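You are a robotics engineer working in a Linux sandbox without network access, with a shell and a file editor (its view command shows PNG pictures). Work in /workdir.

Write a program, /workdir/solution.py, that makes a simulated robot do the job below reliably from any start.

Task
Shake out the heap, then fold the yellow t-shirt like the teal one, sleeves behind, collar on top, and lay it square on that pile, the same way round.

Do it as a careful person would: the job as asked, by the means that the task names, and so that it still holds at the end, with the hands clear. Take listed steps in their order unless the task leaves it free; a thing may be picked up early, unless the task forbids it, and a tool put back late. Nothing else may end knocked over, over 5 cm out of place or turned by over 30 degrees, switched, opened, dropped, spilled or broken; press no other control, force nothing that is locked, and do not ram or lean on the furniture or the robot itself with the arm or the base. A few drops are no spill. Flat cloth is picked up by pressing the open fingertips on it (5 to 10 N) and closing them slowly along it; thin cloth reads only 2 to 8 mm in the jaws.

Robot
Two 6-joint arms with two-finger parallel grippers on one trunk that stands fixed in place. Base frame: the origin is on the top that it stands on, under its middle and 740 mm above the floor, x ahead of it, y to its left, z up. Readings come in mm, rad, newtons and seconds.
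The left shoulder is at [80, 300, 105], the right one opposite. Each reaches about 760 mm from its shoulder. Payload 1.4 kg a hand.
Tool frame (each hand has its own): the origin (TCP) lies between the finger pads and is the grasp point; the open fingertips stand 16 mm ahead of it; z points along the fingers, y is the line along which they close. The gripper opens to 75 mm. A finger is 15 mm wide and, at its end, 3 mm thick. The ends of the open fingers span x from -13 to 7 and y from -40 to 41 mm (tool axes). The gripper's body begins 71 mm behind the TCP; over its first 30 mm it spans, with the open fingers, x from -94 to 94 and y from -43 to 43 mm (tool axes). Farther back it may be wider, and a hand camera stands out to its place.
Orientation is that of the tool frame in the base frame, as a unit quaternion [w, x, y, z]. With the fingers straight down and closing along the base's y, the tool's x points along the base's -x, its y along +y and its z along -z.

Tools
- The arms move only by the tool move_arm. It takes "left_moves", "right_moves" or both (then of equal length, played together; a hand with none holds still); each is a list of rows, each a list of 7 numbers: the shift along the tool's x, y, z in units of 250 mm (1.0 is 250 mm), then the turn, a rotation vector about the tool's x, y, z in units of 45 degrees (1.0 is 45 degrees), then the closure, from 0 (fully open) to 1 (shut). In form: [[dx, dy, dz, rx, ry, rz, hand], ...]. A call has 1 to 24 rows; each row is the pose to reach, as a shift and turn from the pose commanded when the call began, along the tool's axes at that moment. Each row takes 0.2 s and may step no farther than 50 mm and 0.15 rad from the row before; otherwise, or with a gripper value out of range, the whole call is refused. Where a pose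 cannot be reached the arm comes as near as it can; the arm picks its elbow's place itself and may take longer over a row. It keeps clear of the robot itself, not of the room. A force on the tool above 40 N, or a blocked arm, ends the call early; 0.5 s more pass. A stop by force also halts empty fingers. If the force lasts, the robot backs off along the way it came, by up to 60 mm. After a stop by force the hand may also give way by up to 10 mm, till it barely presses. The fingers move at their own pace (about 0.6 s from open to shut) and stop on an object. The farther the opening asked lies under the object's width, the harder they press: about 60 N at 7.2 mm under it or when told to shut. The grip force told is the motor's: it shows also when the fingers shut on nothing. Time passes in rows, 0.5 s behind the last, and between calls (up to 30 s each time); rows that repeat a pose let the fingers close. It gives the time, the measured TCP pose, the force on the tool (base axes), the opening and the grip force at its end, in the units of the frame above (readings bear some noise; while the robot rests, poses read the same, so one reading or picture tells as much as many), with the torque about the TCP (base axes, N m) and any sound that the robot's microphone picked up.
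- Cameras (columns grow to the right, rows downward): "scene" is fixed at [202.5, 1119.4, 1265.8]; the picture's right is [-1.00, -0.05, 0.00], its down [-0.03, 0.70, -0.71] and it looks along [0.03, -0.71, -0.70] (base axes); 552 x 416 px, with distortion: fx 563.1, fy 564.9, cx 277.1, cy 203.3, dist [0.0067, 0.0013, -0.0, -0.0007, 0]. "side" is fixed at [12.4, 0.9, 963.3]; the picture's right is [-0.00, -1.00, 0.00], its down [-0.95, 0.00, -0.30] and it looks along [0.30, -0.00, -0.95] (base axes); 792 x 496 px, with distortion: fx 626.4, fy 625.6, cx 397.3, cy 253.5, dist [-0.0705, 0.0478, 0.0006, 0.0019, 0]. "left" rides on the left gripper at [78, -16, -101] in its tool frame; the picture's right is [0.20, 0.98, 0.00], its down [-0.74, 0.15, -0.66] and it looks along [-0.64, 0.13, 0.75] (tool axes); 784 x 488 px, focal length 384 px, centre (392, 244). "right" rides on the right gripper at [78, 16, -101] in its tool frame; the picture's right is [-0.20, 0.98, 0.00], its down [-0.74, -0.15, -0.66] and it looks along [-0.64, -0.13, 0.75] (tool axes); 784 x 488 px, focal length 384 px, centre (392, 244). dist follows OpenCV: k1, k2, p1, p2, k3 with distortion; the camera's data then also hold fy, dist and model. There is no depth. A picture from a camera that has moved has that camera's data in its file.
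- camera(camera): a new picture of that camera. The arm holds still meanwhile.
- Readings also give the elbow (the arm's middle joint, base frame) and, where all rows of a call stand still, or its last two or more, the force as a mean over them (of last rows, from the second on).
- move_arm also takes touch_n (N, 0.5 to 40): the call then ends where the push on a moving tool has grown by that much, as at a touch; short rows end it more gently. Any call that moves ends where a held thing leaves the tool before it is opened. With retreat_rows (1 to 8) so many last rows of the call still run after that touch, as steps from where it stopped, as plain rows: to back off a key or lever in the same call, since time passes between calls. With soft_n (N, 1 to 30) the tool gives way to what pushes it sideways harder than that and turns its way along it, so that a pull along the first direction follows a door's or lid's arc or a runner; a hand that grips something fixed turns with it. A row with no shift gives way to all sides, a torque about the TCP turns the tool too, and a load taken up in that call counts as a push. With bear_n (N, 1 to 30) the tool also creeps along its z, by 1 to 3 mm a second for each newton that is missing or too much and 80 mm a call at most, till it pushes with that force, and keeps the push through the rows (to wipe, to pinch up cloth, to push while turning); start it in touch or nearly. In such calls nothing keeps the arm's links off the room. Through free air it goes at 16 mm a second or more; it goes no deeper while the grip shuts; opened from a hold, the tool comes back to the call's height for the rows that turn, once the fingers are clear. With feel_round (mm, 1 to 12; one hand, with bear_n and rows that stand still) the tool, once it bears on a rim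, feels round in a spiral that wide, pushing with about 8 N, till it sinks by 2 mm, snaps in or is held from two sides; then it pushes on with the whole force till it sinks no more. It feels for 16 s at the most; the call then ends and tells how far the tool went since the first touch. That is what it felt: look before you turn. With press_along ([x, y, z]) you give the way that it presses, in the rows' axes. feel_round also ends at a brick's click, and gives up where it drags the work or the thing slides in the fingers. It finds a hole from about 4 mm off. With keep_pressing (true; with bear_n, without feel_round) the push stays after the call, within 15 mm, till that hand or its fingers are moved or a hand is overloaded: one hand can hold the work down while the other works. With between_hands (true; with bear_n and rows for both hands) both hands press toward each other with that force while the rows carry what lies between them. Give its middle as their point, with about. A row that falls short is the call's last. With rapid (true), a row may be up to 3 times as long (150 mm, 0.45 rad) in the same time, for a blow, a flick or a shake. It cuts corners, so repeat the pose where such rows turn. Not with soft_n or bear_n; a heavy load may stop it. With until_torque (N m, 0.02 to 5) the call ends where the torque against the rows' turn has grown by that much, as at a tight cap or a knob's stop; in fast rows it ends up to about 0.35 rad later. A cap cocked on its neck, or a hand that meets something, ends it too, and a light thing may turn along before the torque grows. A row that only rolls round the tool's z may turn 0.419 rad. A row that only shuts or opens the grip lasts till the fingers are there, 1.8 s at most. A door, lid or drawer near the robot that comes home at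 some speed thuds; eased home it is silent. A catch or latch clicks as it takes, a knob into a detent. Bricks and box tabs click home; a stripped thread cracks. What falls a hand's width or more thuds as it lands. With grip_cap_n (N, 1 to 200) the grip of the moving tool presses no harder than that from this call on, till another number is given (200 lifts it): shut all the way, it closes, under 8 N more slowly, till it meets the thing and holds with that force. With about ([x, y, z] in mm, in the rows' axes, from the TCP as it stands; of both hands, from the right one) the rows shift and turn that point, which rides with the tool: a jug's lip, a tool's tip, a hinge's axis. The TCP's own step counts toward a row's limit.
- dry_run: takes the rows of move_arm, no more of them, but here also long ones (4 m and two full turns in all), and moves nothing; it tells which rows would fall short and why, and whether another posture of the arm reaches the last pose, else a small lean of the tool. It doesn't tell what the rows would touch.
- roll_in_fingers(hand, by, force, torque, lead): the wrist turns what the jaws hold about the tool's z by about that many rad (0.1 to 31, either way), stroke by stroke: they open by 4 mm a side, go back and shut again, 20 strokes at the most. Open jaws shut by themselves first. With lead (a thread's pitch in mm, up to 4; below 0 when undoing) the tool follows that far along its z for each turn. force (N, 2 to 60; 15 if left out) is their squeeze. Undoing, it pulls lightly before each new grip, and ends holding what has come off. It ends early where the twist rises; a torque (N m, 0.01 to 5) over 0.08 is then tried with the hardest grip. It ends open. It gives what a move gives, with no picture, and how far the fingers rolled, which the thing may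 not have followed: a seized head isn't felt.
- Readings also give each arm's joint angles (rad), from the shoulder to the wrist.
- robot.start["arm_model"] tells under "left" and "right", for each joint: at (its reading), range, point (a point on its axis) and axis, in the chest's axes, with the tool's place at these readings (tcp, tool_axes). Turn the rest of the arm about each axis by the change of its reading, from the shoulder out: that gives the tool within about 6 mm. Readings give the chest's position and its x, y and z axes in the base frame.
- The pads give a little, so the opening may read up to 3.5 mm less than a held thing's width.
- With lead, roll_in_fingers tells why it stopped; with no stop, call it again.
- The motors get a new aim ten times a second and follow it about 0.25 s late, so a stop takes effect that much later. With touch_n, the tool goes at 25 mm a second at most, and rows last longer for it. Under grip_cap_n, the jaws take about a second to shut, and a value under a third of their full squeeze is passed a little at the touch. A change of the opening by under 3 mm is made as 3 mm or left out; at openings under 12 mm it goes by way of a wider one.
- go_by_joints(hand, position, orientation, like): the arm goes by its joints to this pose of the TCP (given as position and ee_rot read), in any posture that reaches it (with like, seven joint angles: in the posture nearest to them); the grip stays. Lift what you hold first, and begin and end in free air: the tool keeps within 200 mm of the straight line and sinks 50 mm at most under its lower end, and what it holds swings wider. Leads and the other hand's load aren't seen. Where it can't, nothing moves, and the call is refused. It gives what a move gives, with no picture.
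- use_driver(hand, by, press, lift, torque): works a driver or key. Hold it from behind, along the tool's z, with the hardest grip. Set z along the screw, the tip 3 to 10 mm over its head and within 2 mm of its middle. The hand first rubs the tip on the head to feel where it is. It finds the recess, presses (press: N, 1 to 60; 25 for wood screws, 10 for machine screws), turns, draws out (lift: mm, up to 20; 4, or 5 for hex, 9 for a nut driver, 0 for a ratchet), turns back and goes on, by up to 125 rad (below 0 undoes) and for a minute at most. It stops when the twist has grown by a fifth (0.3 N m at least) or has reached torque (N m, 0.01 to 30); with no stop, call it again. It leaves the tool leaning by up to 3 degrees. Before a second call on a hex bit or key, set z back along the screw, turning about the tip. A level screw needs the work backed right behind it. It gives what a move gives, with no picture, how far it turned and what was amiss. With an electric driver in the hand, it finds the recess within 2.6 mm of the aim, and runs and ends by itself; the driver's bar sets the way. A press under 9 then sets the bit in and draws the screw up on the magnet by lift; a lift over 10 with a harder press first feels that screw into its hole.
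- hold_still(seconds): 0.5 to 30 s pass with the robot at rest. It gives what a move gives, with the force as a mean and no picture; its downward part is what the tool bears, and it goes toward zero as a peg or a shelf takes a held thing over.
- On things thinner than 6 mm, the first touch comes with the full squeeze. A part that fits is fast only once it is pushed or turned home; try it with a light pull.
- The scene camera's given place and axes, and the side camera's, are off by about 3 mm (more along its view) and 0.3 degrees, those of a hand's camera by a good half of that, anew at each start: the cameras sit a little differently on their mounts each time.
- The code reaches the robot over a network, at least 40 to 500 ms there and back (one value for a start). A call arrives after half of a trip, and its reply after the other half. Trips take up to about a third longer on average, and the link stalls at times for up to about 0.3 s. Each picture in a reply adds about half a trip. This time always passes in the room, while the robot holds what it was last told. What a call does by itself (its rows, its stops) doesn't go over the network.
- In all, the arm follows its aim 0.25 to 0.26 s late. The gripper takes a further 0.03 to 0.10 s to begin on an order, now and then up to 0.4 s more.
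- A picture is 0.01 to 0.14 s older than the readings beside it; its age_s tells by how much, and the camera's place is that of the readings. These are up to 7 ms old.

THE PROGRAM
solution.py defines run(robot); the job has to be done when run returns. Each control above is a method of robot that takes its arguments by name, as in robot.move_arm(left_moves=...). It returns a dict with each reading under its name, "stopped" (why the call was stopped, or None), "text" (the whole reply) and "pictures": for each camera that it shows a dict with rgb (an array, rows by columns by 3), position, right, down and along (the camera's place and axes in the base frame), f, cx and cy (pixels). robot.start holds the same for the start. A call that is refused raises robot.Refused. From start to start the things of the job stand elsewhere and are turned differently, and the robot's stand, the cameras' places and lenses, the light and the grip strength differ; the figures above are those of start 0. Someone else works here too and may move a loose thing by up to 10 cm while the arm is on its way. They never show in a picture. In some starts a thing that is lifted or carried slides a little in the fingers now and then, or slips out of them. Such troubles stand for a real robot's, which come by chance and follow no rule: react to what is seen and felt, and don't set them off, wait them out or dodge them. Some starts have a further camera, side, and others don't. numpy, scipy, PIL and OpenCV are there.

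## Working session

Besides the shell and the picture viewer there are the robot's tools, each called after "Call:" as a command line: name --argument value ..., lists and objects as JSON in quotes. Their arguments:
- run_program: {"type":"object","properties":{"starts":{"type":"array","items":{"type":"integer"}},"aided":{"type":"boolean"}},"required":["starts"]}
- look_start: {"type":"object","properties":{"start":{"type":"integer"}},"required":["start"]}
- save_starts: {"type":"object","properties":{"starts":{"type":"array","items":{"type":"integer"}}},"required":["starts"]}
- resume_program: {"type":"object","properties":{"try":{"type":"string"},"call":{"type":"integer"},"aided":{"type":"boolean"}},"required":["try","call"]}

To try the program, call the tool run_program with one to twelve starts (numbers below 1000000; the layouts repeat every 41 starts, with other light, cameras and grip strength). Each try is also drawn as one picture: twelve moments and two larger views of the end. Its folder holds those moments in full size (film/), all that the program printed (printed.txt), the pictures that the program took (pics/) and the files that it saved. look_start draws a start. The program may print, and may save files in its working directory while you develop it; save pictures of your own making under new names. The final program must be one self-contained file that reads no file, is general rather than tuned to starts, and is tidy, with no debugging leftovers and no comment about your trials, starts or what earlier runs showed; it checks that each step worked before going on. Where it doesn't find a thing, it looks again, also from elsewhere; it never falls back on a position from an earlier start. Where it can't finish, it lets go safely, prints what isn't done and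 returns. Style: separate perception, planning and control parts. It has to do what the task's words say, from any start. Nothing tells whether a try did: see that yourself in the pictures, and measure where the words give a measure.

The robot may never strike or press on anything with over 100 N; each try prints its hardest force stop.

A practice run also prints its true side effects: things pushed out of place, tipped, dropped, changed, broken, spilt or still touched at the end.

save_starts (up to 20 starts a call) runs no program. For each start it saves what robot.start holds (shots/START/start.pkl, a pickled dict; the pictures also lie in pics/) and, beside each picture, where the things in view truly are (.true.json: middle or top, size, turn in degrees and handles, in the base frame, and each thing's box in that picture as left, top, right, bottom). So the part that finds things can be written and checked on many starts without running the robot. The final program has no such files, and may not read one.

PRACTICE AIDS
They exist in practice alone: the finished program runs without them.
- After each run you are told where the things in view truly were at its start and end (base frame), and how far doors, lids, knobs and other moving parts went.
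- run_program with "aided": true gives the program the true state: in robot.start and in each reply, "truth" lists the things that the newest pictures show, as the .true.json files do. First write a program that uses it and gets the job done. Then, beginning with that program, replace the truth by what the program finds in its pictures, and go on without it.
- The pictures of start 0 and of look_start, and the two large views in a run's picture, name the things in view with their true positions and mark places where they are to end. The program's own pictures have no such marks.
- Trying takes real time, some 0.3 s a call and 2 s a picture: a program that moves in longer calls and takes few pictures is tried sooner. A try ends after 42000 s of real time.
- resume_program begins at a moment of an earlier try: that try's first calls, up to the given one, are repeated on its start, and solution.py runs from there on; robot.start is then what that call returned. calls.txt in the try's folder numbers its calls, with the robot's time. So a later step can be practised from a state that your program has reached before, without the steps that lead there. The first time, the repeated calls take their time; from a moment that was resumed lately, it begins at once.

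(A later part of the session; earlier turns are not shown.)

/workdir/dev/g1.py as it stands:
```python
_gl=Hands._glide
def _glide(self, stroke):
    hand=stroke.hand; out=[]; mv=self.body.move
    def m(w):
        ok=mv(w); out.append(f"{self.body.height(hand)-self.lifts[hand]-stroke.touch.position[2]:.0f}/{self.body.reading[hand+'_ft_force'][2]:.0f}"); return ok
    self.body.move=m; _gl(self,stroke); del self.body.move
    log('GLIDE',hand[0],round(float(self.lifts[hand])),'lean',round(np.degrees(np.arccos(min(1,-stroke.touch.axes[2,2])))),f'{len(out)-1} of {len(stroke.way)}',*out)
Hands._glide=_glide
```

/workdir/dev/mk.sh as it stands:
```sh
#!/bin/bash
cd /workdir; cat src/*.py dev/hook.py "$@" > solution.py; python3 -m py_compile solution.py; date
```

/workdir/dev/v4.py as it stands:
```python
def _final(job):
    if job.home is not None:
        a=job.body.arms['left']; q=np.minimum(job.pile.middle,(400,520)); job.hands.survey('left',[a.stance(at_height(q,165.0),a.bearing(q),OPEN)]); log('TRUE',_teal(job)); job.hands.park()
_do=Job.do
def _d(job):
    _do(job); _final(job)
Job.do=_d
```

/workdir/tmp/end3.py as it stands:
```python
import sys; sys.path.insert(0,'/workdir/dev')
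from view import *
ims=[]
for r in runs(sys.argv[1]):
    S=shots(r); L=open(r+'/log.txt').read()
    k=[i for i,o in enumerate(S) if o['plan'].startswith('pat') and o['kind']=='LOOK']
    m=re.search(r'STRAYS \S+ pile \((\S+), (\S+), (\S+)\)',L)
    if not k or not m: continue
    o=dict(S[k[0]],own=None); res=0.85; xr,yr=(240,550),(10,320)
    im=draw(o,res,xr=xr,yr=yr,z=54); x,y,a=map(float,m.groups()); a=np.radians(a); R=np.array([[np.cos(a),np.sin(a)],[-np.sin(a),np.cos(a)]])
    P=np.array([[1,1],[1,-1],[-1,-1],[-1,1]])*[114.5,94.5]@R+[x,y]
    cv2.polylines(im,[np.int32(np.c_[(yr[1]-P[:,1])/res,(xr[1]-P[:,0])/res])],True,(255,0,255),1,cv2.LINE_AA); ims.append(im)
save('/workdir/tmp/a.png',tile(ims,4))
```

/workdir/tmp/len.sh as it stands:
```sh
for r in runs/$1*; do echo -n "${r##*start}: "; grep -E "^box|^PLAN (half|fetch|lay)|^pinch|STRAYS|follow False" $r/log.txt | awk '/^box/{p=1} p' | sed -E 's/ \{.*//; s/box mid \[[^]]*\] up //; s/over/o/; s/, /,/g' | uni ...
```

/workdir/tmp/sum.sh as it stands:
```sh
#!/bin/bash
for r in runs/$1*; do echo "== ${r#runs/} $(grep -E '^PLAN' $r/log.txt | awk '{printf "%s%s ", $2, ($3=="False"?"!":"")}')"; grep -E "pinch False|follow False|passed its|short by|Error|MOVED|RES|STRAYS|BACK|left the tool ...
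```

```bash
cd /workdir && cp -r src old/src_065 && dev/mk.sh dev/v4.py dev/g1.py && EXEC="Job.spread=lambda s:None; Job.fold=lambda s:True; Box.distances=lambda s,p:-1+0*np.asarray(p)[...,0]; Job.find_pile=lambda s,*a: Box(np.array([397.,160]),-AHEAD,229,189)" timeout 500 python3 dev/fake.py 19 058_start123 124 | grep -v "^#" | cut -c1-200 | head -30
```

```text
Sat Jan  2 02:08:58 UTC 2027
Not done: the yellow t-shirt doesn't lie neatly on the pile (the attempts are used up).
LOOK
LOOK
box mid [298.0, -50.0] up 0 L 216 W 177 over 3 [175, 175, 175, 176, 178]
PLAN lay True {'left': ([198.0, 27.0], -102, 28), 'right': ([202.0, -127.0], 102, 28)}
feel True {'l': -15.1, 'r': -12.4}
pinch True [4, 4]
follow True [4, 4]
LOOK
TRUE [('red', [218.0, 528.0], 19), ('teal', [216.0, 532.0], 22)]
PLAN pat
LOOK
TRUE [('red', [218.0, 528.0], 19), ('teal', [216.0, 532.0], 22)]
box mid [290.0, -54.0] up -180 L 205 W 169 over 6 [170, 169, 168, 168, 168]
RES False
LOOK
TRUE [('red', [218.0, 528.0], 19), ('teal', [216.0, 532.0], 22)]
PLAN take off True {'left': ([292.0, -52.0], -57, 0)}
feel True {'l': -18.9}
pinch True [4]
follow True [4]
LOOK
TRUE [('red', [218.0, 528.0], 19), ('teal', [216.0, 532.0], 22)]
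PLAN take off True {'left': ([292.0, -52.0], -57, 0)}
feel True {'l': -18.9}
pinch True [4]
follow True [4]
LOOK
TRUE [('red', [218.0, 528.0], 19), ('teal', [216.0, 532.0], 22)]
PLAN take off True {'left': ([292.0, -52.0], -57, 0)}
```

Call:
run_program --starts '[153,154,155,156,157,158,159,160,161,162,163,164]' --aided true

```text
start 153: the program ran to its end; ended at 506 s after 249 calls; force stops 0; side effects: none; picture: runs/065_start153/film.png
truly, at the start (base frame, mm): yellow t-shirt middle [327.0, -239.0, 32.0], its own corners (two of the hem, then the upper outer ends) [[406.0, -235.0, 1.0], [334.0, -244.0, 1.0], [278.0, -141.0, 1.0], [382.0, -316.0, 1.0]], the middle of its top edge [243.0, -217.0, 5.0], 21% lying open; folded teal t-shirt middle [324.0, 399.0, 31.0], turned 73.0 degrees; folded red t-shirt middle [326.0, 395.0, 10.0], turned 70.0 degrees
truly, at the end (base frame, mm): yellow t-shirt middle [331.0, 383.0, 57.0], its own corners (two of the hem, then the upper outer ends) [[259.0, 350.0, 48.0], [286.0, 468.0, 54.0], [294.0, 401.0, 67.0], [264.0, 398.0, 64.0]], the middle of its top edge [212.0, 418.0, 43.0], 29% lying open; folded teal t-shirt middle [327.0, 380.0, 31.0], turned 77.0 degrees; folded red t-shirt middle [327.0, 372.0, 10.0], turned 74.0 degrees
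The yellow t-shirt lies folded on the pile.

start 154: the program ran to its end; ended at 510 s after 252 calls; force stops 0; side effects: none; picture: runs/065_start154/film.png
truly, at the start (base frame, mm): yellow t-shirt middle [333.0, -221.0, 32.0], its own corners (two of the hem, then the upper outer ends) [[254.0, -225.0, 1.0], [326.0, -216.0, 1.0], [382.0, -319.0, 1.0], [278.0, -144.0, 1.0]], the middle of its top edge [417.0, -243.0, 5.0], 20% lying open; folded teal t-shirt middle [351.0, 460.0, 31.0], turned 89.0 degrees; folded red t-shirt middle [353.0, 459.0, 10.0], turned 86.0 degrees
truly, at the end (base frame, mm): yellow t-shirt middle [362.0, 467.0, 57.0], its own corners (two of the hem, then the upper outer ends) [[297.0, 397.0, 47.0], [265.0, 533.0, 48.0], [308.0, 530.0, 62.0], [315.0, 481.0, 60.0]], the middle of its top edge [243.0, 449.0, 43.0], 28% lying open; folded teal t-shirt middle [355.0, 460.0, 31.0], turned 95.0 degrees; folded red t-shirt middle [351.0, 449.0, 10.0], turned 93.0 degrees
The yellow t-shirt lies folded on the pile.

start 155: the program ran to its end; ended at 532 s after 243 calls; force stops 0; side effects: none; picture: runs/065_start155/film.png
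truly, at the start (base frame, mm): yellow t-shirt middle [333.0, -221.0, 32.0], its own corners (two of the hem, then the upper outer ends) [[254.0, -225.0, 1.0], [326.0, -216.0, 1.0], [382.0, -319.0, 1.0], [278.0, -144.0, 1.0]], the middle of its top edge [417.0, -243.0, 5.0], 20% lying open; folded teal t-shirt middle [277.0, 357.0, 31.0], turned 96.0 degrees; folded red t-shirt middle [277.0, 351.0, 10.0], turned 93.0 degrees
truly, at the end (base frame, mm): yellow t-shirt middle [292.0, 350.0, 57.0], its own corners (two of the hem, then the upper outer ends) [[219.0, 284.0, 44.0], [222.0, 382.0, 46.0], [250.0, 356.0, 70.0], [236.0, 281.0, 65.0]], the middle of its top edge [173.0, 311.0, 43.0], 28% lying open; folded teal t-shirt middle [281.0, 350.0, 31.0], turned 101.0 degrees; folded red t-shirt middle [282.0, 335.0, 10.0], turned 99.0 degrees
The yellow t-shirt lies folded on the pile.

start 156: the program ran to its end; ended at 791 s after 380 calls; force stops 0; side effects: none; picture: runs/065_start156/film.png
truly, at the start (base frame, mm): yellow t-shirt middle [327.0, -139.0, 32.0], its own corners (two of the hem, then the upper outer ends) [[406.0, -135.0, 1.0], [334.0, -144.0, 1.0], [278.0, -41.0, 1.0], [382.0, -216.0, 1.0]], the middle of its top edge [243.0, -117.0, 5.0], 21% lying open; folded red t-shirt middle [205.0, 560.0, 10.0], turned 91.0 degrees; folded teal t-shirt middle [205.0, 565.0, 31.0], turned 93.0 degrees
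truly, at the end (base frame, mm): yellow t-shirt middle [234.0, 555.0, 58.0], its own corners (two of the hem, then the upper outer ends) [[145.0, 501.0, 50.0], [158.0, 606.0, 54.0], [188.0, 526.0, 74.0], [185.0, 572.0, 61.0]], the middle of its top edge [121.0, 531.0, 43.0], 26% lying open; folded teal t-shirt middle [216.0, 549.0, 31.0], turned 96.0 degrees; folded red t-shirt middle [212.0, 537.0, 10.0], turned 93.0 degrees
The yellow t-shirt lies folded on the pile.

start 157: the program ran to its end; ended at 590 s after 274 calls; force stops 0; side effects: none; picture: runs/065_start157/film.png
truly, at the start (base frame, mm): yellow t-shirt middle [327.0, -139.0, 32.0], its own corners (two of the hem, then the upper outer ends) [[406.0, -135.0, 1.0], [334.0, -144.0, 1.0], [278.0, -41.0, 1.0], [382.0, -216.0, 1.0]], the middle of its top edge [243.0, -117.0, 5.0], 21% lying open; folded red t-shirt middle [232.0, 532.0, 10.0], turned 70.0 degrees; folded teal t-shirt middle [230.0, 536.0, 31.0], turned 73.0 degrees
truly, at the end (base frame, mm): yellow t-shirt middle [260.0, 541.0, 56.0], its own corners (two of the hem, then the upper outer ends) [[161.0, 499.0, 44.0], [183.0, 616.0, 52.0], [267.0, 540.0, 53.0], [190.0, 530.0, 59.0]], the middle of its top edge [142.0, 554.0, 43.0], 28% lying open; folded teal t-shirt middle [248.0, 547.0, 31.0], turned 77.0 degrees; folded red t-shirt middle [245.0, 542.0, 10.0], turned 74.0 degrees
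The yellow t-shirt lies folded on the pile.

start 158: the program ran to its end; ended at 660 s after 289 calls; force stops 0; side effects: none; picture: runs/065_start158/film.png
truly, at the start (base frame, mm): yellow t-shirt middle [333.0, -121.0, 32.0], its own corners (two of the hem, then the upper outer ends) [[254.0, -125.0, 1.0], [326.0, -116.0, 1.0], [382.0, -219.0, 1.0], [278.0, -44.0, 1.0]], the middle of its top edge [417.0, -143.0, 5.0], 20% lying open; folded red t-shirt middle [217.0, 516.0, 10.0], turned 75.0 degrees; folded teal t-shirt middle [215.0, 517.0, 31.0], turned 77.0 degrees
truly, at the end (base frame, mm): yellow t-shirt middle [225.0, 510.0, 56.0], its own corners (two of the hem, then the upper outer ends) [[134.0, 479.0, 45.0], [162.0, 582.0, 48.0], [209.0, 542.0, 55.0], [195.0, 525.0, 62.0]], the middle of its top edge [108.0, 528.0, 43.0], 28% lying open; folded teal t-shirt middle [217.0, 507.0, 31.0], turned 81.0 degrees; folded red t-shirt middle [222.0, 502.0, 10.0], turned 78.0 degrees; linen press plug middle [-172.0, 600.0, 220.0], turned -90.0 degrees; iron plug middle [-172.0, 600.0, 340.0], turned -90.0 degrees; iron cord middle [-226.0, 650.0, 176.0]; linen press cord middle [-246.0, 508.0, 134.0]
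The yellow t-shirt lies folded on the pile.

start 159: the program ran to its end; ended at 471 s after 235 calls; force stops 0; side effects: none; picture: runs/065_start159/film.png
truly, at the start (base frame, mm): yellow t-shirt middle [327.0, -239.0, 32.0], its own corners (two of the hem, then the upper outer ends) [[406.0, -235.0, 1.0], [334.0, -244.0, 1.0], [278.0, -141.0, 1.0], [382.0, -316.0, 1.0]], the middle of its top edge [243.0, -217.0, 5.0], 21% lying open; folded teal t-shirt middle [297.0, 417.0, 31.0], turned 112.0 degrees; folded red t-shirt middle [300.0, 413.0, 10.0], turned 109.0 degrees
truly, at the end (base frame, mm): yellow t-shirt middle [318.0, 418.0, 55.0], its own corners (two of the hem, then the upper outer ends) [[266.0, 321.0, 45.0], [204.0, 426.0, 45.0], [312.0, 396.0, 65.0], [263.0, 401.0, 58.0]], the middle of its top edge [220.0, 355.0, 43.0], 28% lying open; folded teal t-shirt middle [308.0, 417.0, 31.0], turned 116.0 degrees; folded red t-shirt middle [316.0, 414.0, 10.0], turned 115.0 degrees; iron cord middle [-226.0, 550.0, 176.0]
The yellow t-shirt lies folded on the pile.

start 160: the program ran to its end; ended at 580 s after 271 calls; force stops 0; side effects: none; picture: runs/065_start160/film.png
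truly, at the start (base frame, mm): yellow t-shirt middle [333.0, -121.0, 32.0], its own corners (two of the hem, then the upper outer ends) [[254.0, -125.0, 1.0], [326.0, -116.0, 1.0], [382.0, -219.0, 1.0], [278.0, -44.0, 1.0]], the middle of its top edge [417.0, -143.0, 5.0], 20% lying open; folded red t-shirt middle [204.0, 522.0, 10.0], turned 101.0 degrees; folded teal t-shirt middle [203.0, 531.0, 31.0], turned 104.0 degrees
truly, at the end (base frame, mm): yellow t-shirt middle [223.0, 536.0, 57.0], its own corners (two of the hem, then the upper outer ends) [[151.0, 463.0, 47.0], [109.0, 606.0, 45.0], [189.0, 530.0, 70.0], [172.0, 508.0, 68.0]], the middle of its top edge [122.0, 489.0, 43.0], 28% lying open; folded teal t-shirt middle [219.0, 533.0, 31.0], turned 107.0 degrees; folded red t-shirt middle [224.0, 523.0, 10.0], turned 106.0 degrees; linen press plug middle [-172.0, 600.0, 220.0], turned -90.0 degrees; iron cord middle [-226.0, 650.0, 176.0]; linen press cord middle [-246.0, 508.0, 134.0]
The yellow t-shirt lies folded on the pile.

start 161: the program ran to its end; ended at 507 s after 246 calls; force stops 0; side effects: none; picture: runs/065_start161/film.png
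truly, at the start (base frame, mm): yellow t-shirt middle [333.0, -221.0, 32.0], its own corners (two of the hem, then the upper outer ends) [[254.0, -225.0, 1.0], [326.0, -216.0, 1.0], [382.0, -319.0, 1.0], [278.0, -144.0, 1.0]], the middle of its top edge [417.0, -243.0, 5.0], 20% lying open; folded teal t-shirt middle [344.0, 441.0, 31.0], turned 109.0 degrees; folded red t-shirt middle [346.0, 435.0, 10.0], turned 106.0 degrees
truly, at the end (base frame, mm): yellow t-shirt middle [356.0, 447.0, 54.0], its own corners (two of the hem, then the upper outer ends) [[296.0, 347.0, 47.0], [244.0, 466.0, 49.0], [335.0, 425.0, 53.0], [317.0, 436.0, 58.0]], the middle of its top edge [255.0, 404.0, 43.0], 27% lying open; folded teal t-shirt middle [352.0, 442.0, 31.0], turned 114.0 degrees; folded red t-shirt middle [359.0, 432.0, 10.0], turned 110.0 degrees
The yellow t-shirt lies folded on the pile.

start 162: the program ran to its end; ended at 498 s after 239 calls; force stops 0; side effects: none; picture: runs/065_start162/film.png
truly, at the start (base frame, mm): yellow t-shirt middle [333.0, -221.0, 32.0], its own corners (two of the hem, then the upper outer ends) [[254.0, -225.0, 1.0], [326.0, -216.0, 1.0], [382.0, -319.0, 1.0], [278.0, -144.0, 1.0]], the middle of its top edge [417.0, -243.0, 5.0], 20% lying open; folded teal t-shirt middle [287.0, 433.0, 31.0], turned 100.0 degrees; folded red t-shirt middle [287.0, 424.0, 10.0], turned 97.0 degrees
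truly, at the end (base frame, mm): yellow t-shirt middle [302.0, 438.0, 55.0], its own corners (two of the hem, then the upper outer ends) [[240.0, 354.0, 46.0], [194.0, 501.0, 48.0], [252.0, 428.0, 56.0], [259.0, 431.0, 53.0]], the middle of its top edge [185.0, 400.0, 39.0], 31% lying open; folded teal t-shirt middle [300.0, 434.0, 31.0], turned 106.0 degrees; folded red t-shirt middle [301.0, 419.0, 10.0], turned 103.0 degrees
The yellow t-shirt lies folded on the pile.

start 163: the program ran to its end; ended at 642 s after 284 calls; force stops 0; side effects: none; picture: runs/065_start163/film.png
truly, at the start (base frame, mm): yellow t-shirt middle [327.0, -139.0, 32.0], its own corners (two of the hem, then the upper outer ends) [[406.0, -135.0, 1.0], [334.0, -144.0, 1.0], [278.0, -41.0, 1.0], [382.0, -216.0, 1.0]], the middle of its top edge [243.0, -117.0, 5.0], 21% lying open; folded teal t-shirt middle [229.0, 481.0, 31.0], turned 82.0 degrees; folded red t-shirt middle [231.0, 484.0, 10.0], turned 80.0 degrees
truly, at the end (base frame, mm): yellow t-shirt middle [244.0, 483.0, 56.0], its own corners (two of the hem, then the upper outer ends) [[149.0, 420.0, 46.0], [160.0, 564.0, 48.0], [199.0, 481.0, 78.0], [188.0, 483.0, 59.0]], the middle of its top edge [127.0, 491.0, 43.0], 28% lying open; folded teal t-shirt middle [238.0, 488.0, 31.0], turned 84.0 degrees; folded red t-shirt middle [239.0, 482.0, 10.0], turned 83.0 degrees
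The yellow t-shirt lies folded on the pile.

start 164: the program ran to its end; ended at 598 s after 266 calls; force stops 0; side effects: none; picture: runs/065_start164/film.png
truly, at the start (base frame, mm): yellow t-shirt middle [327.0, -139.0, 32.0], its own corners (two of the hem, then the upper outer ends) [[406.0, -135.0, 1.0], [334.0, -144.0, 1.0], [278.0, -41.0, 1.0], [382.0, -216.0, 1.0]], the middle of its top edge [243.0, -117.0, 5.0], 21% lying open; folded teal t-shirt middle [245.0, 495.0, 31.0], turned 94.0 degrees; folded red t-shirt middle [244.0, 490.0, 10.0], turned 91.0 degrees
truly, at the end (base frame, mm): yellow t-shirt middle [265.0, 504.0, 56.0], its own corners (two of the hem, then the upper outer ends) [[188.0, 428.0, 53.0], [161.0, 546.0, 45.0], [209.0, 527.0, 61.0], [217.0, 495.0, 55.0]], the middle of its top edge [156.0, 480.0, 43.0], 27% lying open; folded teal t-shirt middle [254.0, 499.0, 31.0], turned 99.0 degrees; folded red t-shirt middle [254.0, 485.0, 10.0], turned 96.0 degrees
The yellow t-shirt lies folded on the pile.
```

```bash
cd /workdir && cat src/*.py > tmp/sol.py && bash tmp/sum.sh 065 170 8 | sed 's/BACK \(True\|False\).*/BACK \1/' | cut -c1-420; bash tmp/len.sh 065; python3 tmp/laytrue.py "065*"; python3 tmp/end3.py "065*"
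```

```text
== 065_start153 drag ends ends hem corner sleeve corner sleeve half fetch lay pat 
STRAYS 12.47 pile (393, 160, 2) edges [11.0, 1.0, 7.0, -2.0]
RES True
BACK True
== 065_start154 drag ends ends hem corner sleeve corner sleeve half fetch lay pat 
STRAYS 9.93 pile (397, 162, 1) edges [9.0, -5.0, 3.0, 4.0]
RES True
BACK True
== 065_start155 drag ends ends hem corner sleeve corner sleeve half fetch lay pat 
#60 t=139.2  n=7 | l [193, 195, 34] gap 16.7/0 F [1, -1, 0] | r [197, -270, 28] gap 15.5/0 F [1, 2, 0]  right hand : row 5 (row 5: the arm would meet the robot's body; sh
STRAYS 11.77 pile (389, 165, 4) edges [10.0, 0.0, -0.0, 7.0]
RES True
BACK True
== 065_start156 drag ends ends hem corner sleeve corner sleeve half half half drag ends ends hem corner sleeve corner sleeve half fetch lay pat 
#108 t=240.5  n=8 | l [138, 54, 25] gap 45.9/0 F [0, 5, 17] | r [123, -82, 22] gap 47.0/0 F [0, -2, 8]  right hand : row 8 (row 8: the arm would meet the robot's body; sh
pinch False [45.9, 47.0]
#119 t=259.8  n=8 | l [136, 55, 25] gap 45.9/1 F [-1, 6, 17] | r [121, -84, 22] gap 47.0/1 F [-1, -3, 7]  right hand : row 8 (row 8: the arm would meet the robot's body; 
pinch False [45.9, 47.0]
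#130 t=278.9  n=8 | l [138, 56, 25] gap 45.9/0 F [0, 5, 18] | r [121, -85, 22] gap 47.0/0 F [-1, -3, 9]  right hand : row 8 (row 8: the arm would meet the robot's body; s
pinch False [45.9, 47.0]
STRAYS 13.0 pile (395, 167, -1) edges [-9.0, -5.0, -6.0, 5.0]
RES True
== 065_start157 drag ends ends hem corner sleeve corner sleeve half fetch lay pat 
STRAYS 10.11 pile (394, 158, 1) edges [2.0, 3.0, -1.0, 5.0]
RES True
BACK True
== 065_start158 drag ends ends hem corner sleeve corner sleeve half fetch lay pat 
STRAYS 9.39 pile (398, 157, 3) edges [7.0, -1.0, 5.0, 2.0]
RES True
BACK True
== 065_start159 drag ends ends hem corner sleeve corner sleeve half fetch lay pat 
STRAYS 15.01 pile (389, 171, 3) edges [1.0, 4.0, 4.0, 8.0]
RES True
BACK True
== 065_start160 drag ends ends hem corner sleeve corner sleeve half fetch lay pat 
STRAYS 10.09 pile (396, 167, -1) edges [8.0, 1.0, 9.0, 3.0]
RES True
BACK True
== 065_start161 drag ends ends hem hem corner sleeve corner sleeve half fetch lay pat 
STRAYS 6.05 pile (395, 165, 0) edges [5.0, -2.0, 6.0, 4.0]
RES True
BACK True
== 065_start162 drag ends ends hem corner sleeve corner sleeve half fetch lay pat 
STRAYS 22.55 pile (390, 171, 0) edges [21.0, 2.0, 5.0, -2.0]
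RES True
BACK True
== 065_start163 drag ends ends hem corner sleeve corner sleeve half fetch lay pat 
STRAYS 12.11 pile (394, 155, 0) edges [10.0, 4.0, 6.0, 3.0]
RES True
BACK True
== 065_start164 drag ends ends hem corner sleeve corner sleeve half fetch lay pat 
STRAYS 9.38 pile (391, 165, -2) edges [-4.0, 5.0, 2.0, 3.0]
RES True
BACK True
153: 0 422x179 o 3 [170,180,183,176,168];half; [4.3,3.2];0 205x178 o 3 [182,178,175,170,164];fetch; [4.9];4 228x173 o 4 [174,175,171,164,152];4 228x173 o 4 [174,174,171,164,153];lay; [6.5,6.8];-180 233x192 o 3 [178,185,196,191,174];STRAYS 12.47 pile (393,160,2) edges [11.0,1.0,7.0,-2.0];
154: -0 424x177 o 3 [175,181,177,169,163];half; [3.9,3.4];0 206x181 o 1 [181,181,179,176,172];fetch; [4.8];3 220x175 o 2 [176,176,173,169,164];2 220x174 o 2 [176,176,173,169,165];lay; [5.9,5.9];-179 235x180 o 5 [180,183,177,181,175];STRAYS 9.93 pile (397,162,1) edges [9.0,-5.0,3.0,4.0];
155: 3 420x183 o 2 [174,184,185,183,179];half; [3.7,4.0];6 203x187 o 3 [191,188,184,179,177];fetch; [3.7];3 225x180 o 4 [180,178,180,175,169];2 225x179 o 5 [181,178,180,175,169];lay; [5.3,7.4];-175 239x182 o 4 [184,183,181,175,167];STRAYS 11.77 pile (389,165,4) edges [10.0,0.0,-0.0,7.0];
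156: -5 433x181 o 4 [177,183,183,175,171];half;False [45.9,47.0];-5 434x181 o 3 [179,183,182,174,170];half;False [45.9,47.0];-5 434x181 o 3 [180,184,182,174,170];half;False [45.9,47.0]; [3.0]; [3.5,2.7]; [2.7,3.0]; [3.2,2.9]; [1.9]; [3.0]; [2.2]; [3.5];5 425x175 o 2 [173,175,174,172,167];half; [4.0,3.7];6 206x178 o 2 [180,179,177,174,173];fetch; [4.6];3 225x172 o 5 [173,174,170,167,163];3 225x172 o 4 [173,174,170,167,164];lay; [6.7,6.9];-180 226x179 o 3 [174,176,181,180,175];STRAYS 13.0 pile (395,167,-1) edges [-9.0,-5.0,-6.0,5.0];
157: 0 418x181 o 3 [171,178,183,180,184];half; [3.8,3.8];0 207x182 o 1 [182,181,183,181,174];fetch; [4.5];0 216x178 o 2 [173,175,180,180,169];0 217x178 o 2 [173,175,180,179,169];lay; [6.3,6.6];-175 232x187 o 5 [180,181,187,190,180];STRAYS 10.11 pile (394,158,1) edges [2.0,3.0,-1.0,5.0];
158: -1 424x184 o 2 [178,184,185,178,172];half; [4.2,3.8];0 207x182 o 4 [187,183,180,175,173];fetch; [3.8];0 219x176 o 2 [178,176,173,169,166];0 219x176 o 2 [178,176,173,171,167];lay; [6.1,6.1];-178 231x186 o 3 [181,184,190,187,170];STRAYS 9.39 pile (398,157,3) edges [7.0,-1.0,5.0,2.0];
159: 0 414x172 o 2 [169,172,173,165,157];half; [4.0,3.6];1 205x167 o 4 [172,168,167,163,157];fetch; [6.5];3 213x165 o 2 [168,165,164,159,155];3 213x165 o 3 [167,165,164,159,155];lay; [7.2,6.5];-169 226x185 o 8 [168,170,185,194,178];STRAYS 15.01 pile (389,171,3) edges [1.0,4.0,4.0,8.0];
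160: 4 419x176 o 1 [172,176,176,175,173];half; [3.7,3.5];5 212x184 o 1 [180,184,185,181,169];fetch; [4.1];-0 213x177 o 2 [176,177,176,175,168];lay; [6.6,7.0];180 228x187 o 6 [178,184,189,191,182];STRAYS 10.09 pile (396,167,-1) edges [8.0,1.0,9.0,3.0];
161: -1 426x176 o 2 [166,173,176,175,174];half; [3.7,4.6];-0 211x177 o 3 [179,175,176,175,175];fetch; [4.4];6 211x174 o 2 [173,173,175,174,173];lay; [6.5,6.6];-180 228x183 o 5 [172,172,182,188,183];STRAYS 6.05 pile (395,165,0) edges [5.0,-2.0,6.0,4.0];
162: 0 417x179 o 2 [172,177,180,180,177];half; [3.9,3.5];0 211x181 o 2 [179,180,180,177,169];fetch; [4.3];0 221x178 o 5 [175,178,179,177,167];-0 222x178 o 4 [175,177,179,177,167];lay; [6.2,6.2];-180 245x193 o 5 [184,194,193,199,174];STRAYS 22.55 pile (390,171,0) edges [21.0,2.0,5.0,-2.0];
163: 0 420x171 o 2 [169,171,172,166,162];half; [4.4,3.7];-0 197x174 o 4 [180,175,172,168,165];fetch; [6.5];0 210x168 o 3 [171,169,166,162,157];0 210x168 o 3 [171,169,166,163,159];lay; [6.8,6.8];-180 234x191 o 4 [180,185,192,193,172];STRAYS 12.11 pile (394,155,0) edges [10.0,4.0,6.0,3.0];
164: 0 420x175 o 2 [170,174,177,174,172];half; [3.7,4.4];-0 209x177 o 3 [180,176,177,175,176];fetch; [4.1];5 213x173 o 2 [171,171,174,173,168];5 213x174 o 2 [171,171,174,173,170];lay; [7.0,6.1];180 224x191 o 4 [178,185,192,192,189];STRAYS 9.38 pile (391,165,-2) edges [-4.0,5.0,2.0,3.0];
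153 rot  -2 | R-L along    4 z   -3 lat -207 z 16 | R-L along   13 z   -2 lat    2 z 256 | R-L along    6 z   -2 lat   -0 z 70 {'l': 2.5, 'r': -0.3}
154 rot   0 | R-L along    1 z   -1 lat -208 z 19 | R-L along   -1 z   -3 lat   -1 z 234 | R-L along   -1 z    3 lat    2 z 73 {'l': 4.1, 'r': 0.0}
155 rot   1 | R-L along   -6 z   -1 lat -202 z 18 | R-L along    5 z    2 lat   -1 z 238 | R-L along   -4 z    4 lat   -2 z 74 {'l': 2.1, 'r': -0.2}
156 rot   1 | R-L along   13 z   -1 lat -220 z 18 | R-L along    0 z    1 lat    2 z 253 | R-L along   -4 z   -4 lat    0 z 72 {'l': 3.6, 'r': -0.2}
157 rot   4 | R-L along    1 z   -2 lat -207 z 17 | R-L along    0 z  -10 lat    3 z 241 | R-L along    1 z    2 lat    2 z 72 {'l': 3.1, 'r': -0.2}
158 rot  -1 | R-L along   -4 z    1 lat -196 z 19 | R-L along   -1 z   -9 lat    3 z 231 | R-L along    1 z    2 lat   -1 z 73 {'l': 2.9, 'r': 2.1}
159 rot   8 | R-L along    3 z   -0 lat -212 z 16 | R-L along    1 z   -2 lat    1 z 241 | R-L along   -2 z   -2 lat    1 z 70 {'l': 1.5, 'r': -1.4}
160 rot   1 | R-L along    0 z   -1 lat -220 z 16 | R-L along    4 z    0 lat    4 z 237 | R-L along    0 z    2 lat    4 z 68 {'l': 0.5, 'r': -1.9}
161 rot   0 | R-L along    8 z   -3 lat -217 z 15 | R-L along    3 z   -9 lat    0 z 231 | R-L along    3 z    3 lat   -1 z 67 {'l': 1.0, 'r': -1.9}
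162 rot   0 | R-L along    5 z   -2 lat -222 z 16 | R-L along    3 z   -1 lat   -1 z 250 | R-L along    3 z   -1 lat    2 z 70 {'l': 2.6, 'r': -2.4}
163 rot   0 | R-L along    4 z    1 lat -208 z 17 | R-L along   -2 z   -8 lat    1 z 220 | R-L along   -1 z    2 lat   -1 z 69 {'l': 1.7, 'r': -0.5}
164 rot   2 | R-L along   17 z   -0 lat -221 z 18 | R-L along    3 z    2 lat    3 z 241 | R-L along   -1 z    2 lat    2 z 73 {'l': 2.4, 'r': -0.7}
```

View /workdir/tmp/a.png

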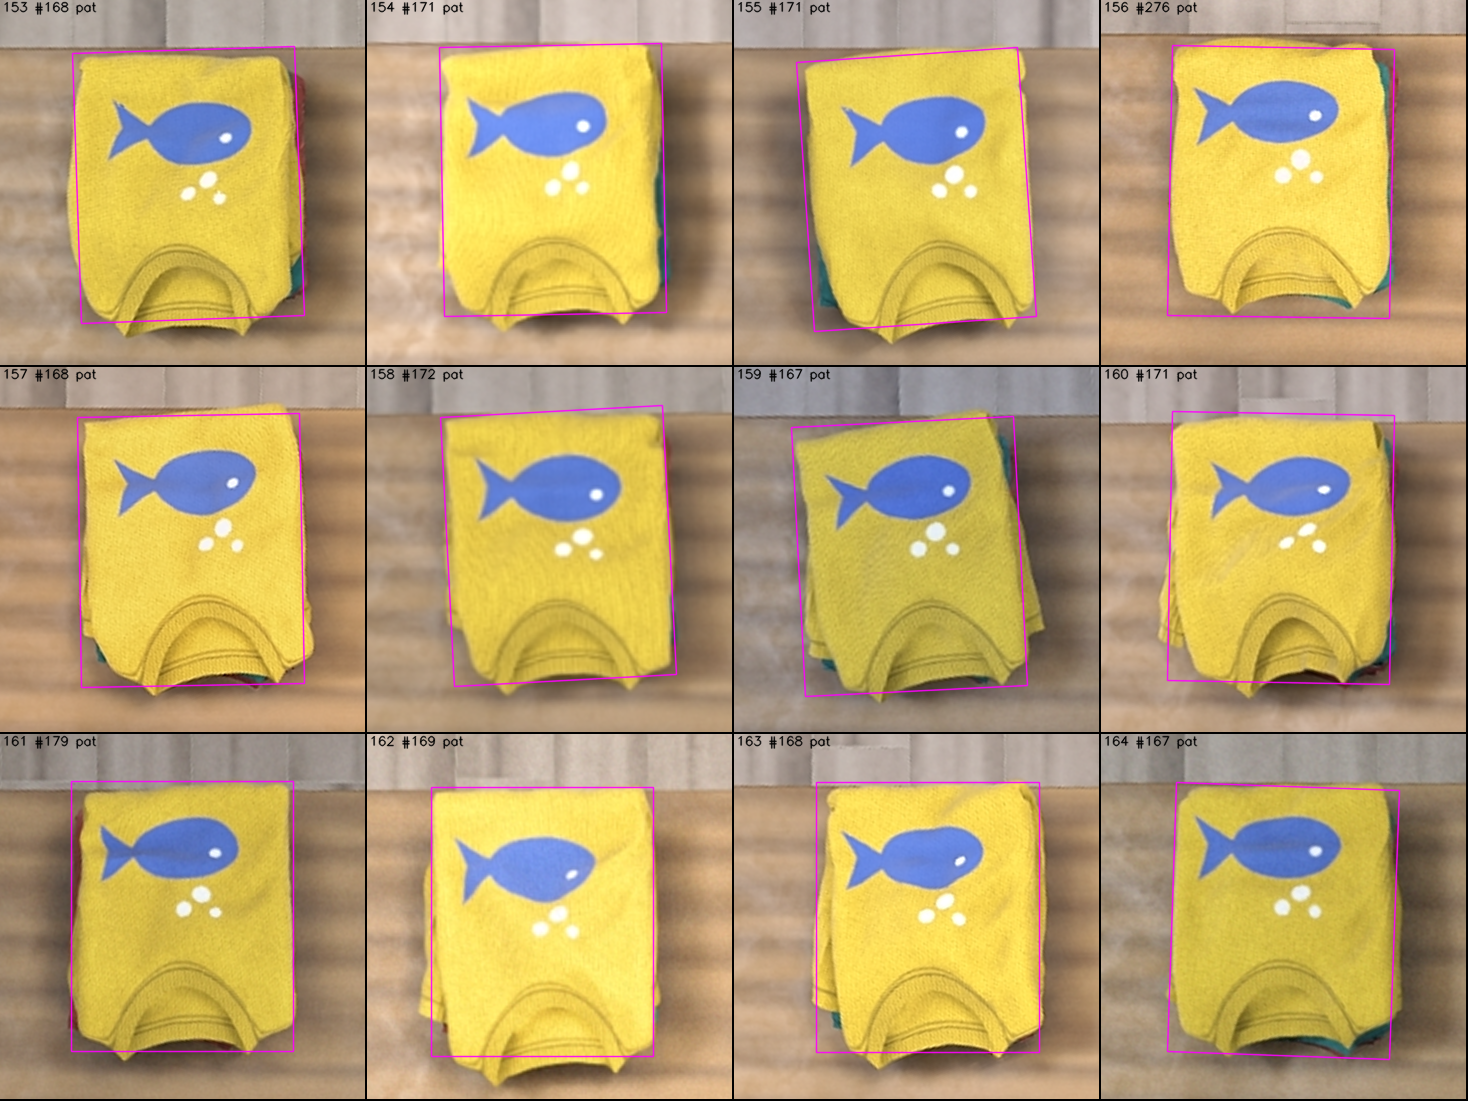

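```bash
cd /workdir && grep -n "robot's body" runs/06[45]_*/log.txt | cut -c1-400; echo; for d in runs/06[45]_start*; do echo -n "${d#runs/} "; grep -B12 "PLAN half" $d/log.txt | grep -E "^box|PLAN half" | cut -c1-110 | tr '\n' ' ' | sed 's/\[1[0-9][0-9], [0-9, ]*\] PLAN/PLAN/g' | cut -c1-330; echo; done; grep -E "fit BODY|PLAN" runs/065_start156/log.txt | head -24 | cut -c1-130
```

```text
runs/065_start155/log.txt:86:#60 t=139.2 real 20 move_arm n=7 | l [193, 195, 34] gap 16.7/0 F [1, -1, 0] | r [197, -270, 28] gap 15.5/0 F [1, 2, 0]  right hand out of reach, approached as far as the arm can: row 5 (row 5: the arm would meet the robot's body; short by 5.0 mm and 0.0 rad)
runs/065_start156/log.txt:167:#108 t=240.5 real 9 move_arm n=8 | l [138, 54, 25] gap 45.9/0 F [0, 5, 17] | r [123, -82, 22] gap 47.0/0 F [0, -2, 8]  right hand out of reach, approached as far as the arm can: row 8 (row 8: the arm would meet the robot's body; short by 7.0 mm and 0.0 rad)
runs/065_start156/log.txt:183:#119 t=259.8 real 7 move_arm n=8 | l [136, 55, 25] gap 45.9/1 F [-1, 6, 17] | r [121, -84, 22] gap 47.0/1 F [-1, -3, 7]  right hand out of reach, approached as far as the arm can: row 8 (row 8: the arm would meet the robot's body; short by 8.0 mm and 0.0 rad)
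runs/065_start156/log.txt:199:#130 t=278.9 real 10 move_arm n=8 | l [138, 56, 25] gap 45.9/0 F [0, 5, 18] | r [121, -85, 22] gap 47.0/0 F [-1, -3, 9]  right hand out of reach, approached as far as the arm can: row 8 (row 8: the arm would meet the robot's body; short by 7.0 mm and 0.0 rad)

064_start141 box mid [334.0, -2.0] up 3 L 421 W 196 over 3 PLAN half True {'left': ([130.0, 61.0], -99, 28), 'right': ([139.0, -89.0], 105, 28)} 

064_start142 box mid [342.0, -8.0] up 0 L 425 W 174 over 4 PLAN half True {'left': ([138.0, 63.0], -102, 28), 'right': ([141.0, -82.0], 102, 28)} 

064_start143 box mid [344.0, -6.0] up 0 L 416 W 181 over 3 PLAN half True {'left': ([146.0, 66.0], -102, 28), 'right': ([149.0, -85.0], 102, 28)} 

064_start144 box mid [343.0, -5.0] up 0 L 416 W 178 over 1 PLAN half True {'left': ([146.0, 67.0], -102, 28), 'right': ([146.0, -73.0], 102, 28)} 

064_start145 box mid [338.0, -0.0] up 0 L 427 W 177 over 2 PLAN half True {'left': ([135.0, 68.0], -102, 28), 'right': ([135.0, -75.0], 102, 28)} 

064_start146 box mid [337.0, -3.0] up 0 L 430 W 177 over 3 PLAN half True {'left': ([130.0, 69.0], -102, 28), 'right': ([133.0, -81.0], 102, 28)} 

064_start147 box mid [346.0, -4.0] up 1 L 425 W 185 over 3 PLAN half True {'left': ([142.0, 66.0], -101, 28), 'right': ([145.0, -85.0], 103, 28)} 

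064_start148 box mid [342.0, -6.0] up 0 L 423 W 172 over 3 PLAN half True {'left': ([141.0, 60.0], -102, 28), 'right': ([142.0, -82.0], 102, 28)} 

064_start149 box mid [348.0, -4.0] up 2 L 415 W 180 over 2 PLAN half True {'left': ([148.0, 61.0], -100, 28), 'right': ([155.0, -84.0], 104, 28)} 

064_start150 box mid [345.0, 4.0] up 0 L 423 W 177 over 2 PLAN half True {'left': ([144.0, 78.0], -102, 28), 'right': ([144.0, -74.0], 102, 28)} 

064_start151 box mid [345.0, -9.0] up -0 L 423 W 161 over 4 PLAN half True {'left': ([146.0, 63.0], -102, 28), 'right': ([144.0, -70.0], 102, 28)} 

064_start152 box mid [339.0, -1.0] up 3 L 422 W 178 over 2 PLAN half True {'left': ([136.0, 65.0], -99, 28), 'right': ([143.0, -82.0], 105, 28)} 

065_start153 box mid [338.0, -1.0] up 0 L 422 W 179 over 3 PLAN half True {'left': ([138.0, 72.0], -102, 28), 'right': ([138.0, -69.0], 102, 28)} 

065_start154 box mid [349.0, -6.0] up -0 L 424 W 177 over 3 PLAN half True {'left': ([148.0, 71.0], -102, 28), 'right': ([145.0, -79.0], 102, 28)} 

065_start155 box mid [345.0, -2.0] up 3 L 420 W 183 over 2 PLAN half True {'left': ([143.0, 63.0], -99, 28), 'right': ([149.0, -87.0], 105, 28)} 

065_start156 box mid [336.0, -25.0] up -5 L 433 W 181 over 4 PLAN half True {'left': ([137.0, 70.0], -107, 28), 'right': ([124.0, -81.0], 97, 28)} box mid [336.0, -25.0] up -5 L 434 W 181 over 3 PLAN half True {'left': ([138.0, 70.0], -107, 28), 'right': ([122.0, -82.0], 97, 28)} box mid [336.0, -26.0] up -5 L 434 W 181 over 3 PLAN half True

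065_start157 box mid [345.0, 2.0] up 0 L 418 W 181 over 3 PLAN half True {'left': ([147.0, 72.0], -102, 28), 'right': ([148.0, -74.0], 102, 28)} 

065_start158 box mid [339.0, -11.0] up -1 L 424 W 184 over 2 PLAN half True {'left': ([139.0, 71.0], -103, 28), 'right': ([136.0, -79.0], 101, 28)} 

065_start159 box mid [343.0, 1.0] up 0 L 414 W 172 over 2 PLAN half True {'left': ([147.0, 74.0], -102, 28), 'right': ([147.0, -74.0], 102, 28)} 

065_start160 box mid [345.0, 3.0] up 4 L 419 W 176 over 1 PLAN half True {'left': ([144.0, 65.0], -98, 28), 'right': ([151.0, -83.0], 106, 28)} 

065_start161 box mid [336.0, -0.0] up -1 L 426 W 176 over 2 PLAN half True {'left': ([136.0, 78.0], -103, 28), 'right': ([131.0, -66.0], 101, 28)} 

065_start162 box mid [344.0, -7.0] up 0 L 417 W 179 over 2 PLAN half True {'left': ([146.0, 68.0], -102, 28), 'right': ([146.0, -79.0], 102, 28)} 

065_start163 box mid [346.0, -8.0] up 0 L 420 W 171 over 2 PLAN half True {'left': ([145.0, 64.0], -102, 28), 'right': ([148.0, -79.0], 102, 28)} 

065_start164 box mid [345.0, -3.0] up 0 L 420 W 175 over 2 PLAN half True {'left': ([144.0, 71.0], -102, 28), 'right': ([146.0, -76.0], 102, 28)} 

fit BODY 0.2 [428.3, -81.9] 170
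PLAN drag True {'right': ([271.0, -37.0], -1, 0)}
fit BODY 0.31 [436.0, -46.5] -148
PLAN ends True {'left': ([314.0, 117.0], 1, 0), 'right': ([346.0, -317.0], -28, 0)}
fit BODY 0.44 [95.8, -183.5] 37
PLAN ends True {'left': ([200.0, 175.0], 39, 0), 'right': ([501.0, -153.0], 73, 0)}
fit BODY 0.7 [511.4, -30.8] 180
PLAN hem True {'left': ([495.0, 116.0], -45, 10), 'right': ([481.0, -181.0], 45, 0)}
fit BODY 0.95 [128.1, -2.5] -5
fit BODY 0.95 [128.1, -2.6] -5
PLAN corner True {'right': ([164.0, 153.0], -5, 7)}
PLAN sleeve True {'left': ([492.0, 157.0], -39, 13)}
PLAN corner True {'left': ([139.0, -149.0], -5, 7)}
PLAN sleeve True {'right': ([464.0, -204.0], 30, 8)}
PLAN half True {'left': ([137.0, 70.0], -107, 28), 'right': ([124.0, -81.0], 97, 28)}
PLAN half True {'left': ([138.0, 70.0], -107, 28), 'right': ([122.0, -82.0], 97, 28)}
PLAN half True {'left': ([138.0, 71.0], -107, 28), 'right': ([122.0, -82.0], 97, 28)}
fit BODY 0.46 [269.7, -109.2] 85
PLAN drag True {'left': ([135.0, 71.0], 40, 0)}
fit BODY 0.41 [414.9, -59.5] -156
PLAN ends True {'left': ([325.0, 121.0], -12, 0), 'right': ([256.0, -294.0], -23, 0)}
fit BODY 0.43 [371.3, 115.0] -103
PLAN ends True {'left': ([504.0, 68.0], -51, 10), 'right': ([183.0, -242.0], 130, 0)}
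fit BODY 0.71 [493.0, -31.4] -175
```

```bash
cd /workdir && for d in runs/06[45]_start*; do echo -n "${d#runs/0} "; grep -E "fit BODY|PLAN (corner|half)" $d/log.txt | grep -B1 -m1 "PLAN corner" | head -1 | cut -c10-60 | tr '\n' ' '; grep -m1 "PLAN half" $d/log.txt | cut -c16-100; done | awk '{print}' | cut -c1-140; grep -E "fit BODY|PLAN" runs/065_start161/log.txt | head -12 | cut -c1-130;  sed -n 84,92p runs/065_start155/log.txt | cut -c1-200
```

```text
64_start141 0.84 [132.1, -9.8] 3 {'left': ([130.0, 61.0], -99, 28), 'right': ([139.0, -89.0], 105, 28)}
64_start142 0.85 [138.9, -11.0] 0 {'left': ([138.0, 63.0], -102, 28), 'right': ([141.0, -82.0], 102, 28)}
64_start143 0.83 [143.8, -5.3] 1 {'left': ([146.0, 66.0], -102, 28), 'right': ([149.0, -85.0], 102, 28)}
64_start144 0.85 [144.9, -2.5] 0 {'left': ([146.0, 67.0], -102, 28), 'right': ([146.0, -73.0], 102, 28)}
64_start145 0.85 [135.0, -2.7] 1 {'left': ([135.0, 68.0], -102, 28), 'right': ([135.0, -75.0], 102, 28)}
64_start146 0.85 [132.3, -4.4] 0 {'left': ([130.0, 69.0], -102, 28), 'right': ([133.0, -81.0], 102, 28)}
64_start147 0.86 [140.7, -5.4] 1 {'left': ([142.0, 66.0], -101, 28), 'right': ([145.0, -85.0], 103, 28)}
64_start148 0.81 [142.7, -10.3] 1 {'left': ([141.0, 60.0], -102, 28), 'right': ([142.0, -82.0], 102, 28)}
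64_start149 0.8 [148.9, -8.7] 2 {'left': ([148.0, 61.0], -100, 28), 'right': ([155.0, -84.0], 104, 28)}
64_start150 0.94 [142.3, 8.3] -1 {'left': ([144.0, 78.0], -102, 28), 'right': ([144.0, -74.0], 102, 28)}
64_start151 0.84 [141.0, -0.9] -1 {'left': ([146.0, 63.0], -102, 28), 'right': ([144.0, -70.0], 102, 28)}
64_start152 0.82 [135.6, -9.6] 3 {'left': ([136.0, 65.0], -99, 28), 'right': ([143.0, -82.0], 105, 28)}
65_start153 0.84 [134.4, -1.5] -1 {'left': ([138.0, 72.0], -102, 28), 'right': ([138.0, -69.0], 102, 28)}
65_start154 0.84 [145.2, -1.1] -1 {'left': ([148.0, 71.0], -102, 28), 'right': ([145.0, -79.0], 102, 28)}
65_start155 0.84 [141.8, -12.0] 3 {'left': ([143.0, 63.0], -99, 28), 'right': ([149.0, -87.0], 105, 28)}
65_start156 0.95 [128.1, -2.6] -5 {'left': ([137.0, 70.0], -107, 28), 'right': ([124.0, -81.0], 97, 28)}
65_start157 0.87 [143.4, -1.0] 2 {'left': ([147.0, 72.0], -102, 28), 'right': ([148.0, -74.0], 102, 28)}
65_start158 0.84 [137.2, -3.2] -2 {'left': ([139.0, 71.0], -103, 28), 'right': ([136.0, -79.0], 101, 28)}
65_start159 0.82 [145.3, -2.9] 0 {'left': ([147.0, 74.0], -102, 28), 'right': ([147.0, -74.0], 102, 28)}
65_start160 0.83 [142.2, -6.0] 3 {'left': ([144.0, 65.0], -98, 28), 'right': ([151.0, -83.0], 106, 28)}
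65_start161 0.9 [131.0, 9.6] -2 {'left': ([136.0, 78.0], -103, 28), 'right': ([131.0, -66.0], 101, 28)}
65_start162 0.84 [143.4, -5.9] 0 {'left': ([146.0, 68.0], -102, 28), 'right': ([146.0, -79.0], 102, 28)}
65_start163 0.83 [143.2, -1.7] 0 {'left': ([145.0, 64.0], -102, 28), 'right': ([148.0, -79.0], 102, 28)}
65_start164 0.82 [142.2, 0.3] 1 {'left': ([144.0, 71.0], -102, 28), 'right': ([146.0, -76.0], 102, 28)}
fit BODY 0.2 [252.2, -243.1] 42
PLAN drag True {'right': ([385.0, -322.0], -5, 0)}
fit BODY 0.3 [468.4, -111.0] -154
PLAN ends True {'left': ([298.0, 128.0], 25, 0), 'right': ([400.0, -307.0], 19, 0)}
fit BODY 0.43 [98.8, -167.1] 37
PLAN ends True {'left': ([193.0, 187.0], 54, 0), 'right': ([501.0, -148.0], 43, 0)}
fit BODY 0.72 [497.3, -7.9] -175
PLAN hem True {'left': ([468.0, 141.0], -40, 0), 'right': ([501.0, -159.0], 50, 0)}
fit BODY 0.8 [136.4, -4.2] 2
PLAN hem True {'left': ([150.0, 130.0], -132, 0), 'right': ([160.0, -150.0], 138, 0)}
fit BODY 0.9 [131.0, 9.6] -2
fit BODY 0.9 [131.0, 9.6] -2
#59 t=137.4 real 11 move_arm n=1 | l [198, 172, 29] gap 3.7/18 F [2, -1, 1] | r [202, -250, 25] gap 2.5/35 F [2, 0, 1] 
follow True [3.7, 2.5]
#60 t=139.2 real 20 move_arm n=7 | l [193, 195, 34] gap 16.7/0 F [1, -1, 0] | r [197, -270, 28] gap 15.5/0 F [1, 2, 0]  right hand out of reach, approached as far as the arm can: row 5 (row 5: the arm
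#61 t=140.6 real 10 move_arm n=3 | l [190, 198, 34] gap 44.6/0 F [0, 0, -1] | r [194, -272, 32] gap 45.0/0 F [0, 0, -1] 
#62 t=141.9 real 8 move_arm n=3 | l [189, 200, 103] gap 44.6/0 F [-1, 0, -2] | r [192, -271, 98] gap 45.0/0 F [0, -1, -1] 
#63 t=145.1 real 2 move_arm n=12 | l [186, 535, 231] gap 44.6/0 F [0, -2, -3] | r [188, -541, 233] gap 45.0/0 F [1, -1, -1] 
#64 t=146.1 real 1 go_by_joints n=0 | l [185, 536, 231] gap 44.6/0 F [0, -1, -1] 
#65 t=147.0 real 1 go_by_joints n=0 | r [191, -541, 234] gap 45.0/0 F [-1, -2, 2] 
#66 t=None cam side open=0.71 top=34.0 own=[[515, -160, 2], [476, 158, 10], [176, 187, 19], [203, -264, 14]] neck=[301, -29, 6]
```

```bash
cd /workdir && cat > tmp/fin.py <<'E'
import sys,glob,cv2,numpy as np
ims=[]
for d in sorted(glob.glob('runs/'+sys.argv[1])):
    f=sorted(glob.glob(d+'/pics/*_left.png'))[-1]
    im=cv2.resize(cv2.imread(f),(490,305),interpolation=cv2.INTER_AREA)
    cv2.putText(im,d.split('start')[-1],(5,20),0,0.7,(0,0,255),2); ims.append(im)
while len(ims)%3: ims.append(ims[0]*0)
cv2.imwrite('tmp/a.png',np.vstack([np.hstack(ims[i:i+3]) for i in range(0,len(ims),3)]))
E
python3 tmp/fin.py "065*"; ls runs/065_start153 runs/065_start153/film
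```

```text
runs/065_start153:
calls.txt
film
film.png
log.txt
pics
printed.txt
solution.py

runs/065_start153/film:
00_0s.png
01_29s.png
02_56s.png
03_86s.png
04_111s.png
05_144s.png
06_172s.png
07_216s.png
08_271s.png
09_340s.png
10_423s.png
11_506s.png
```

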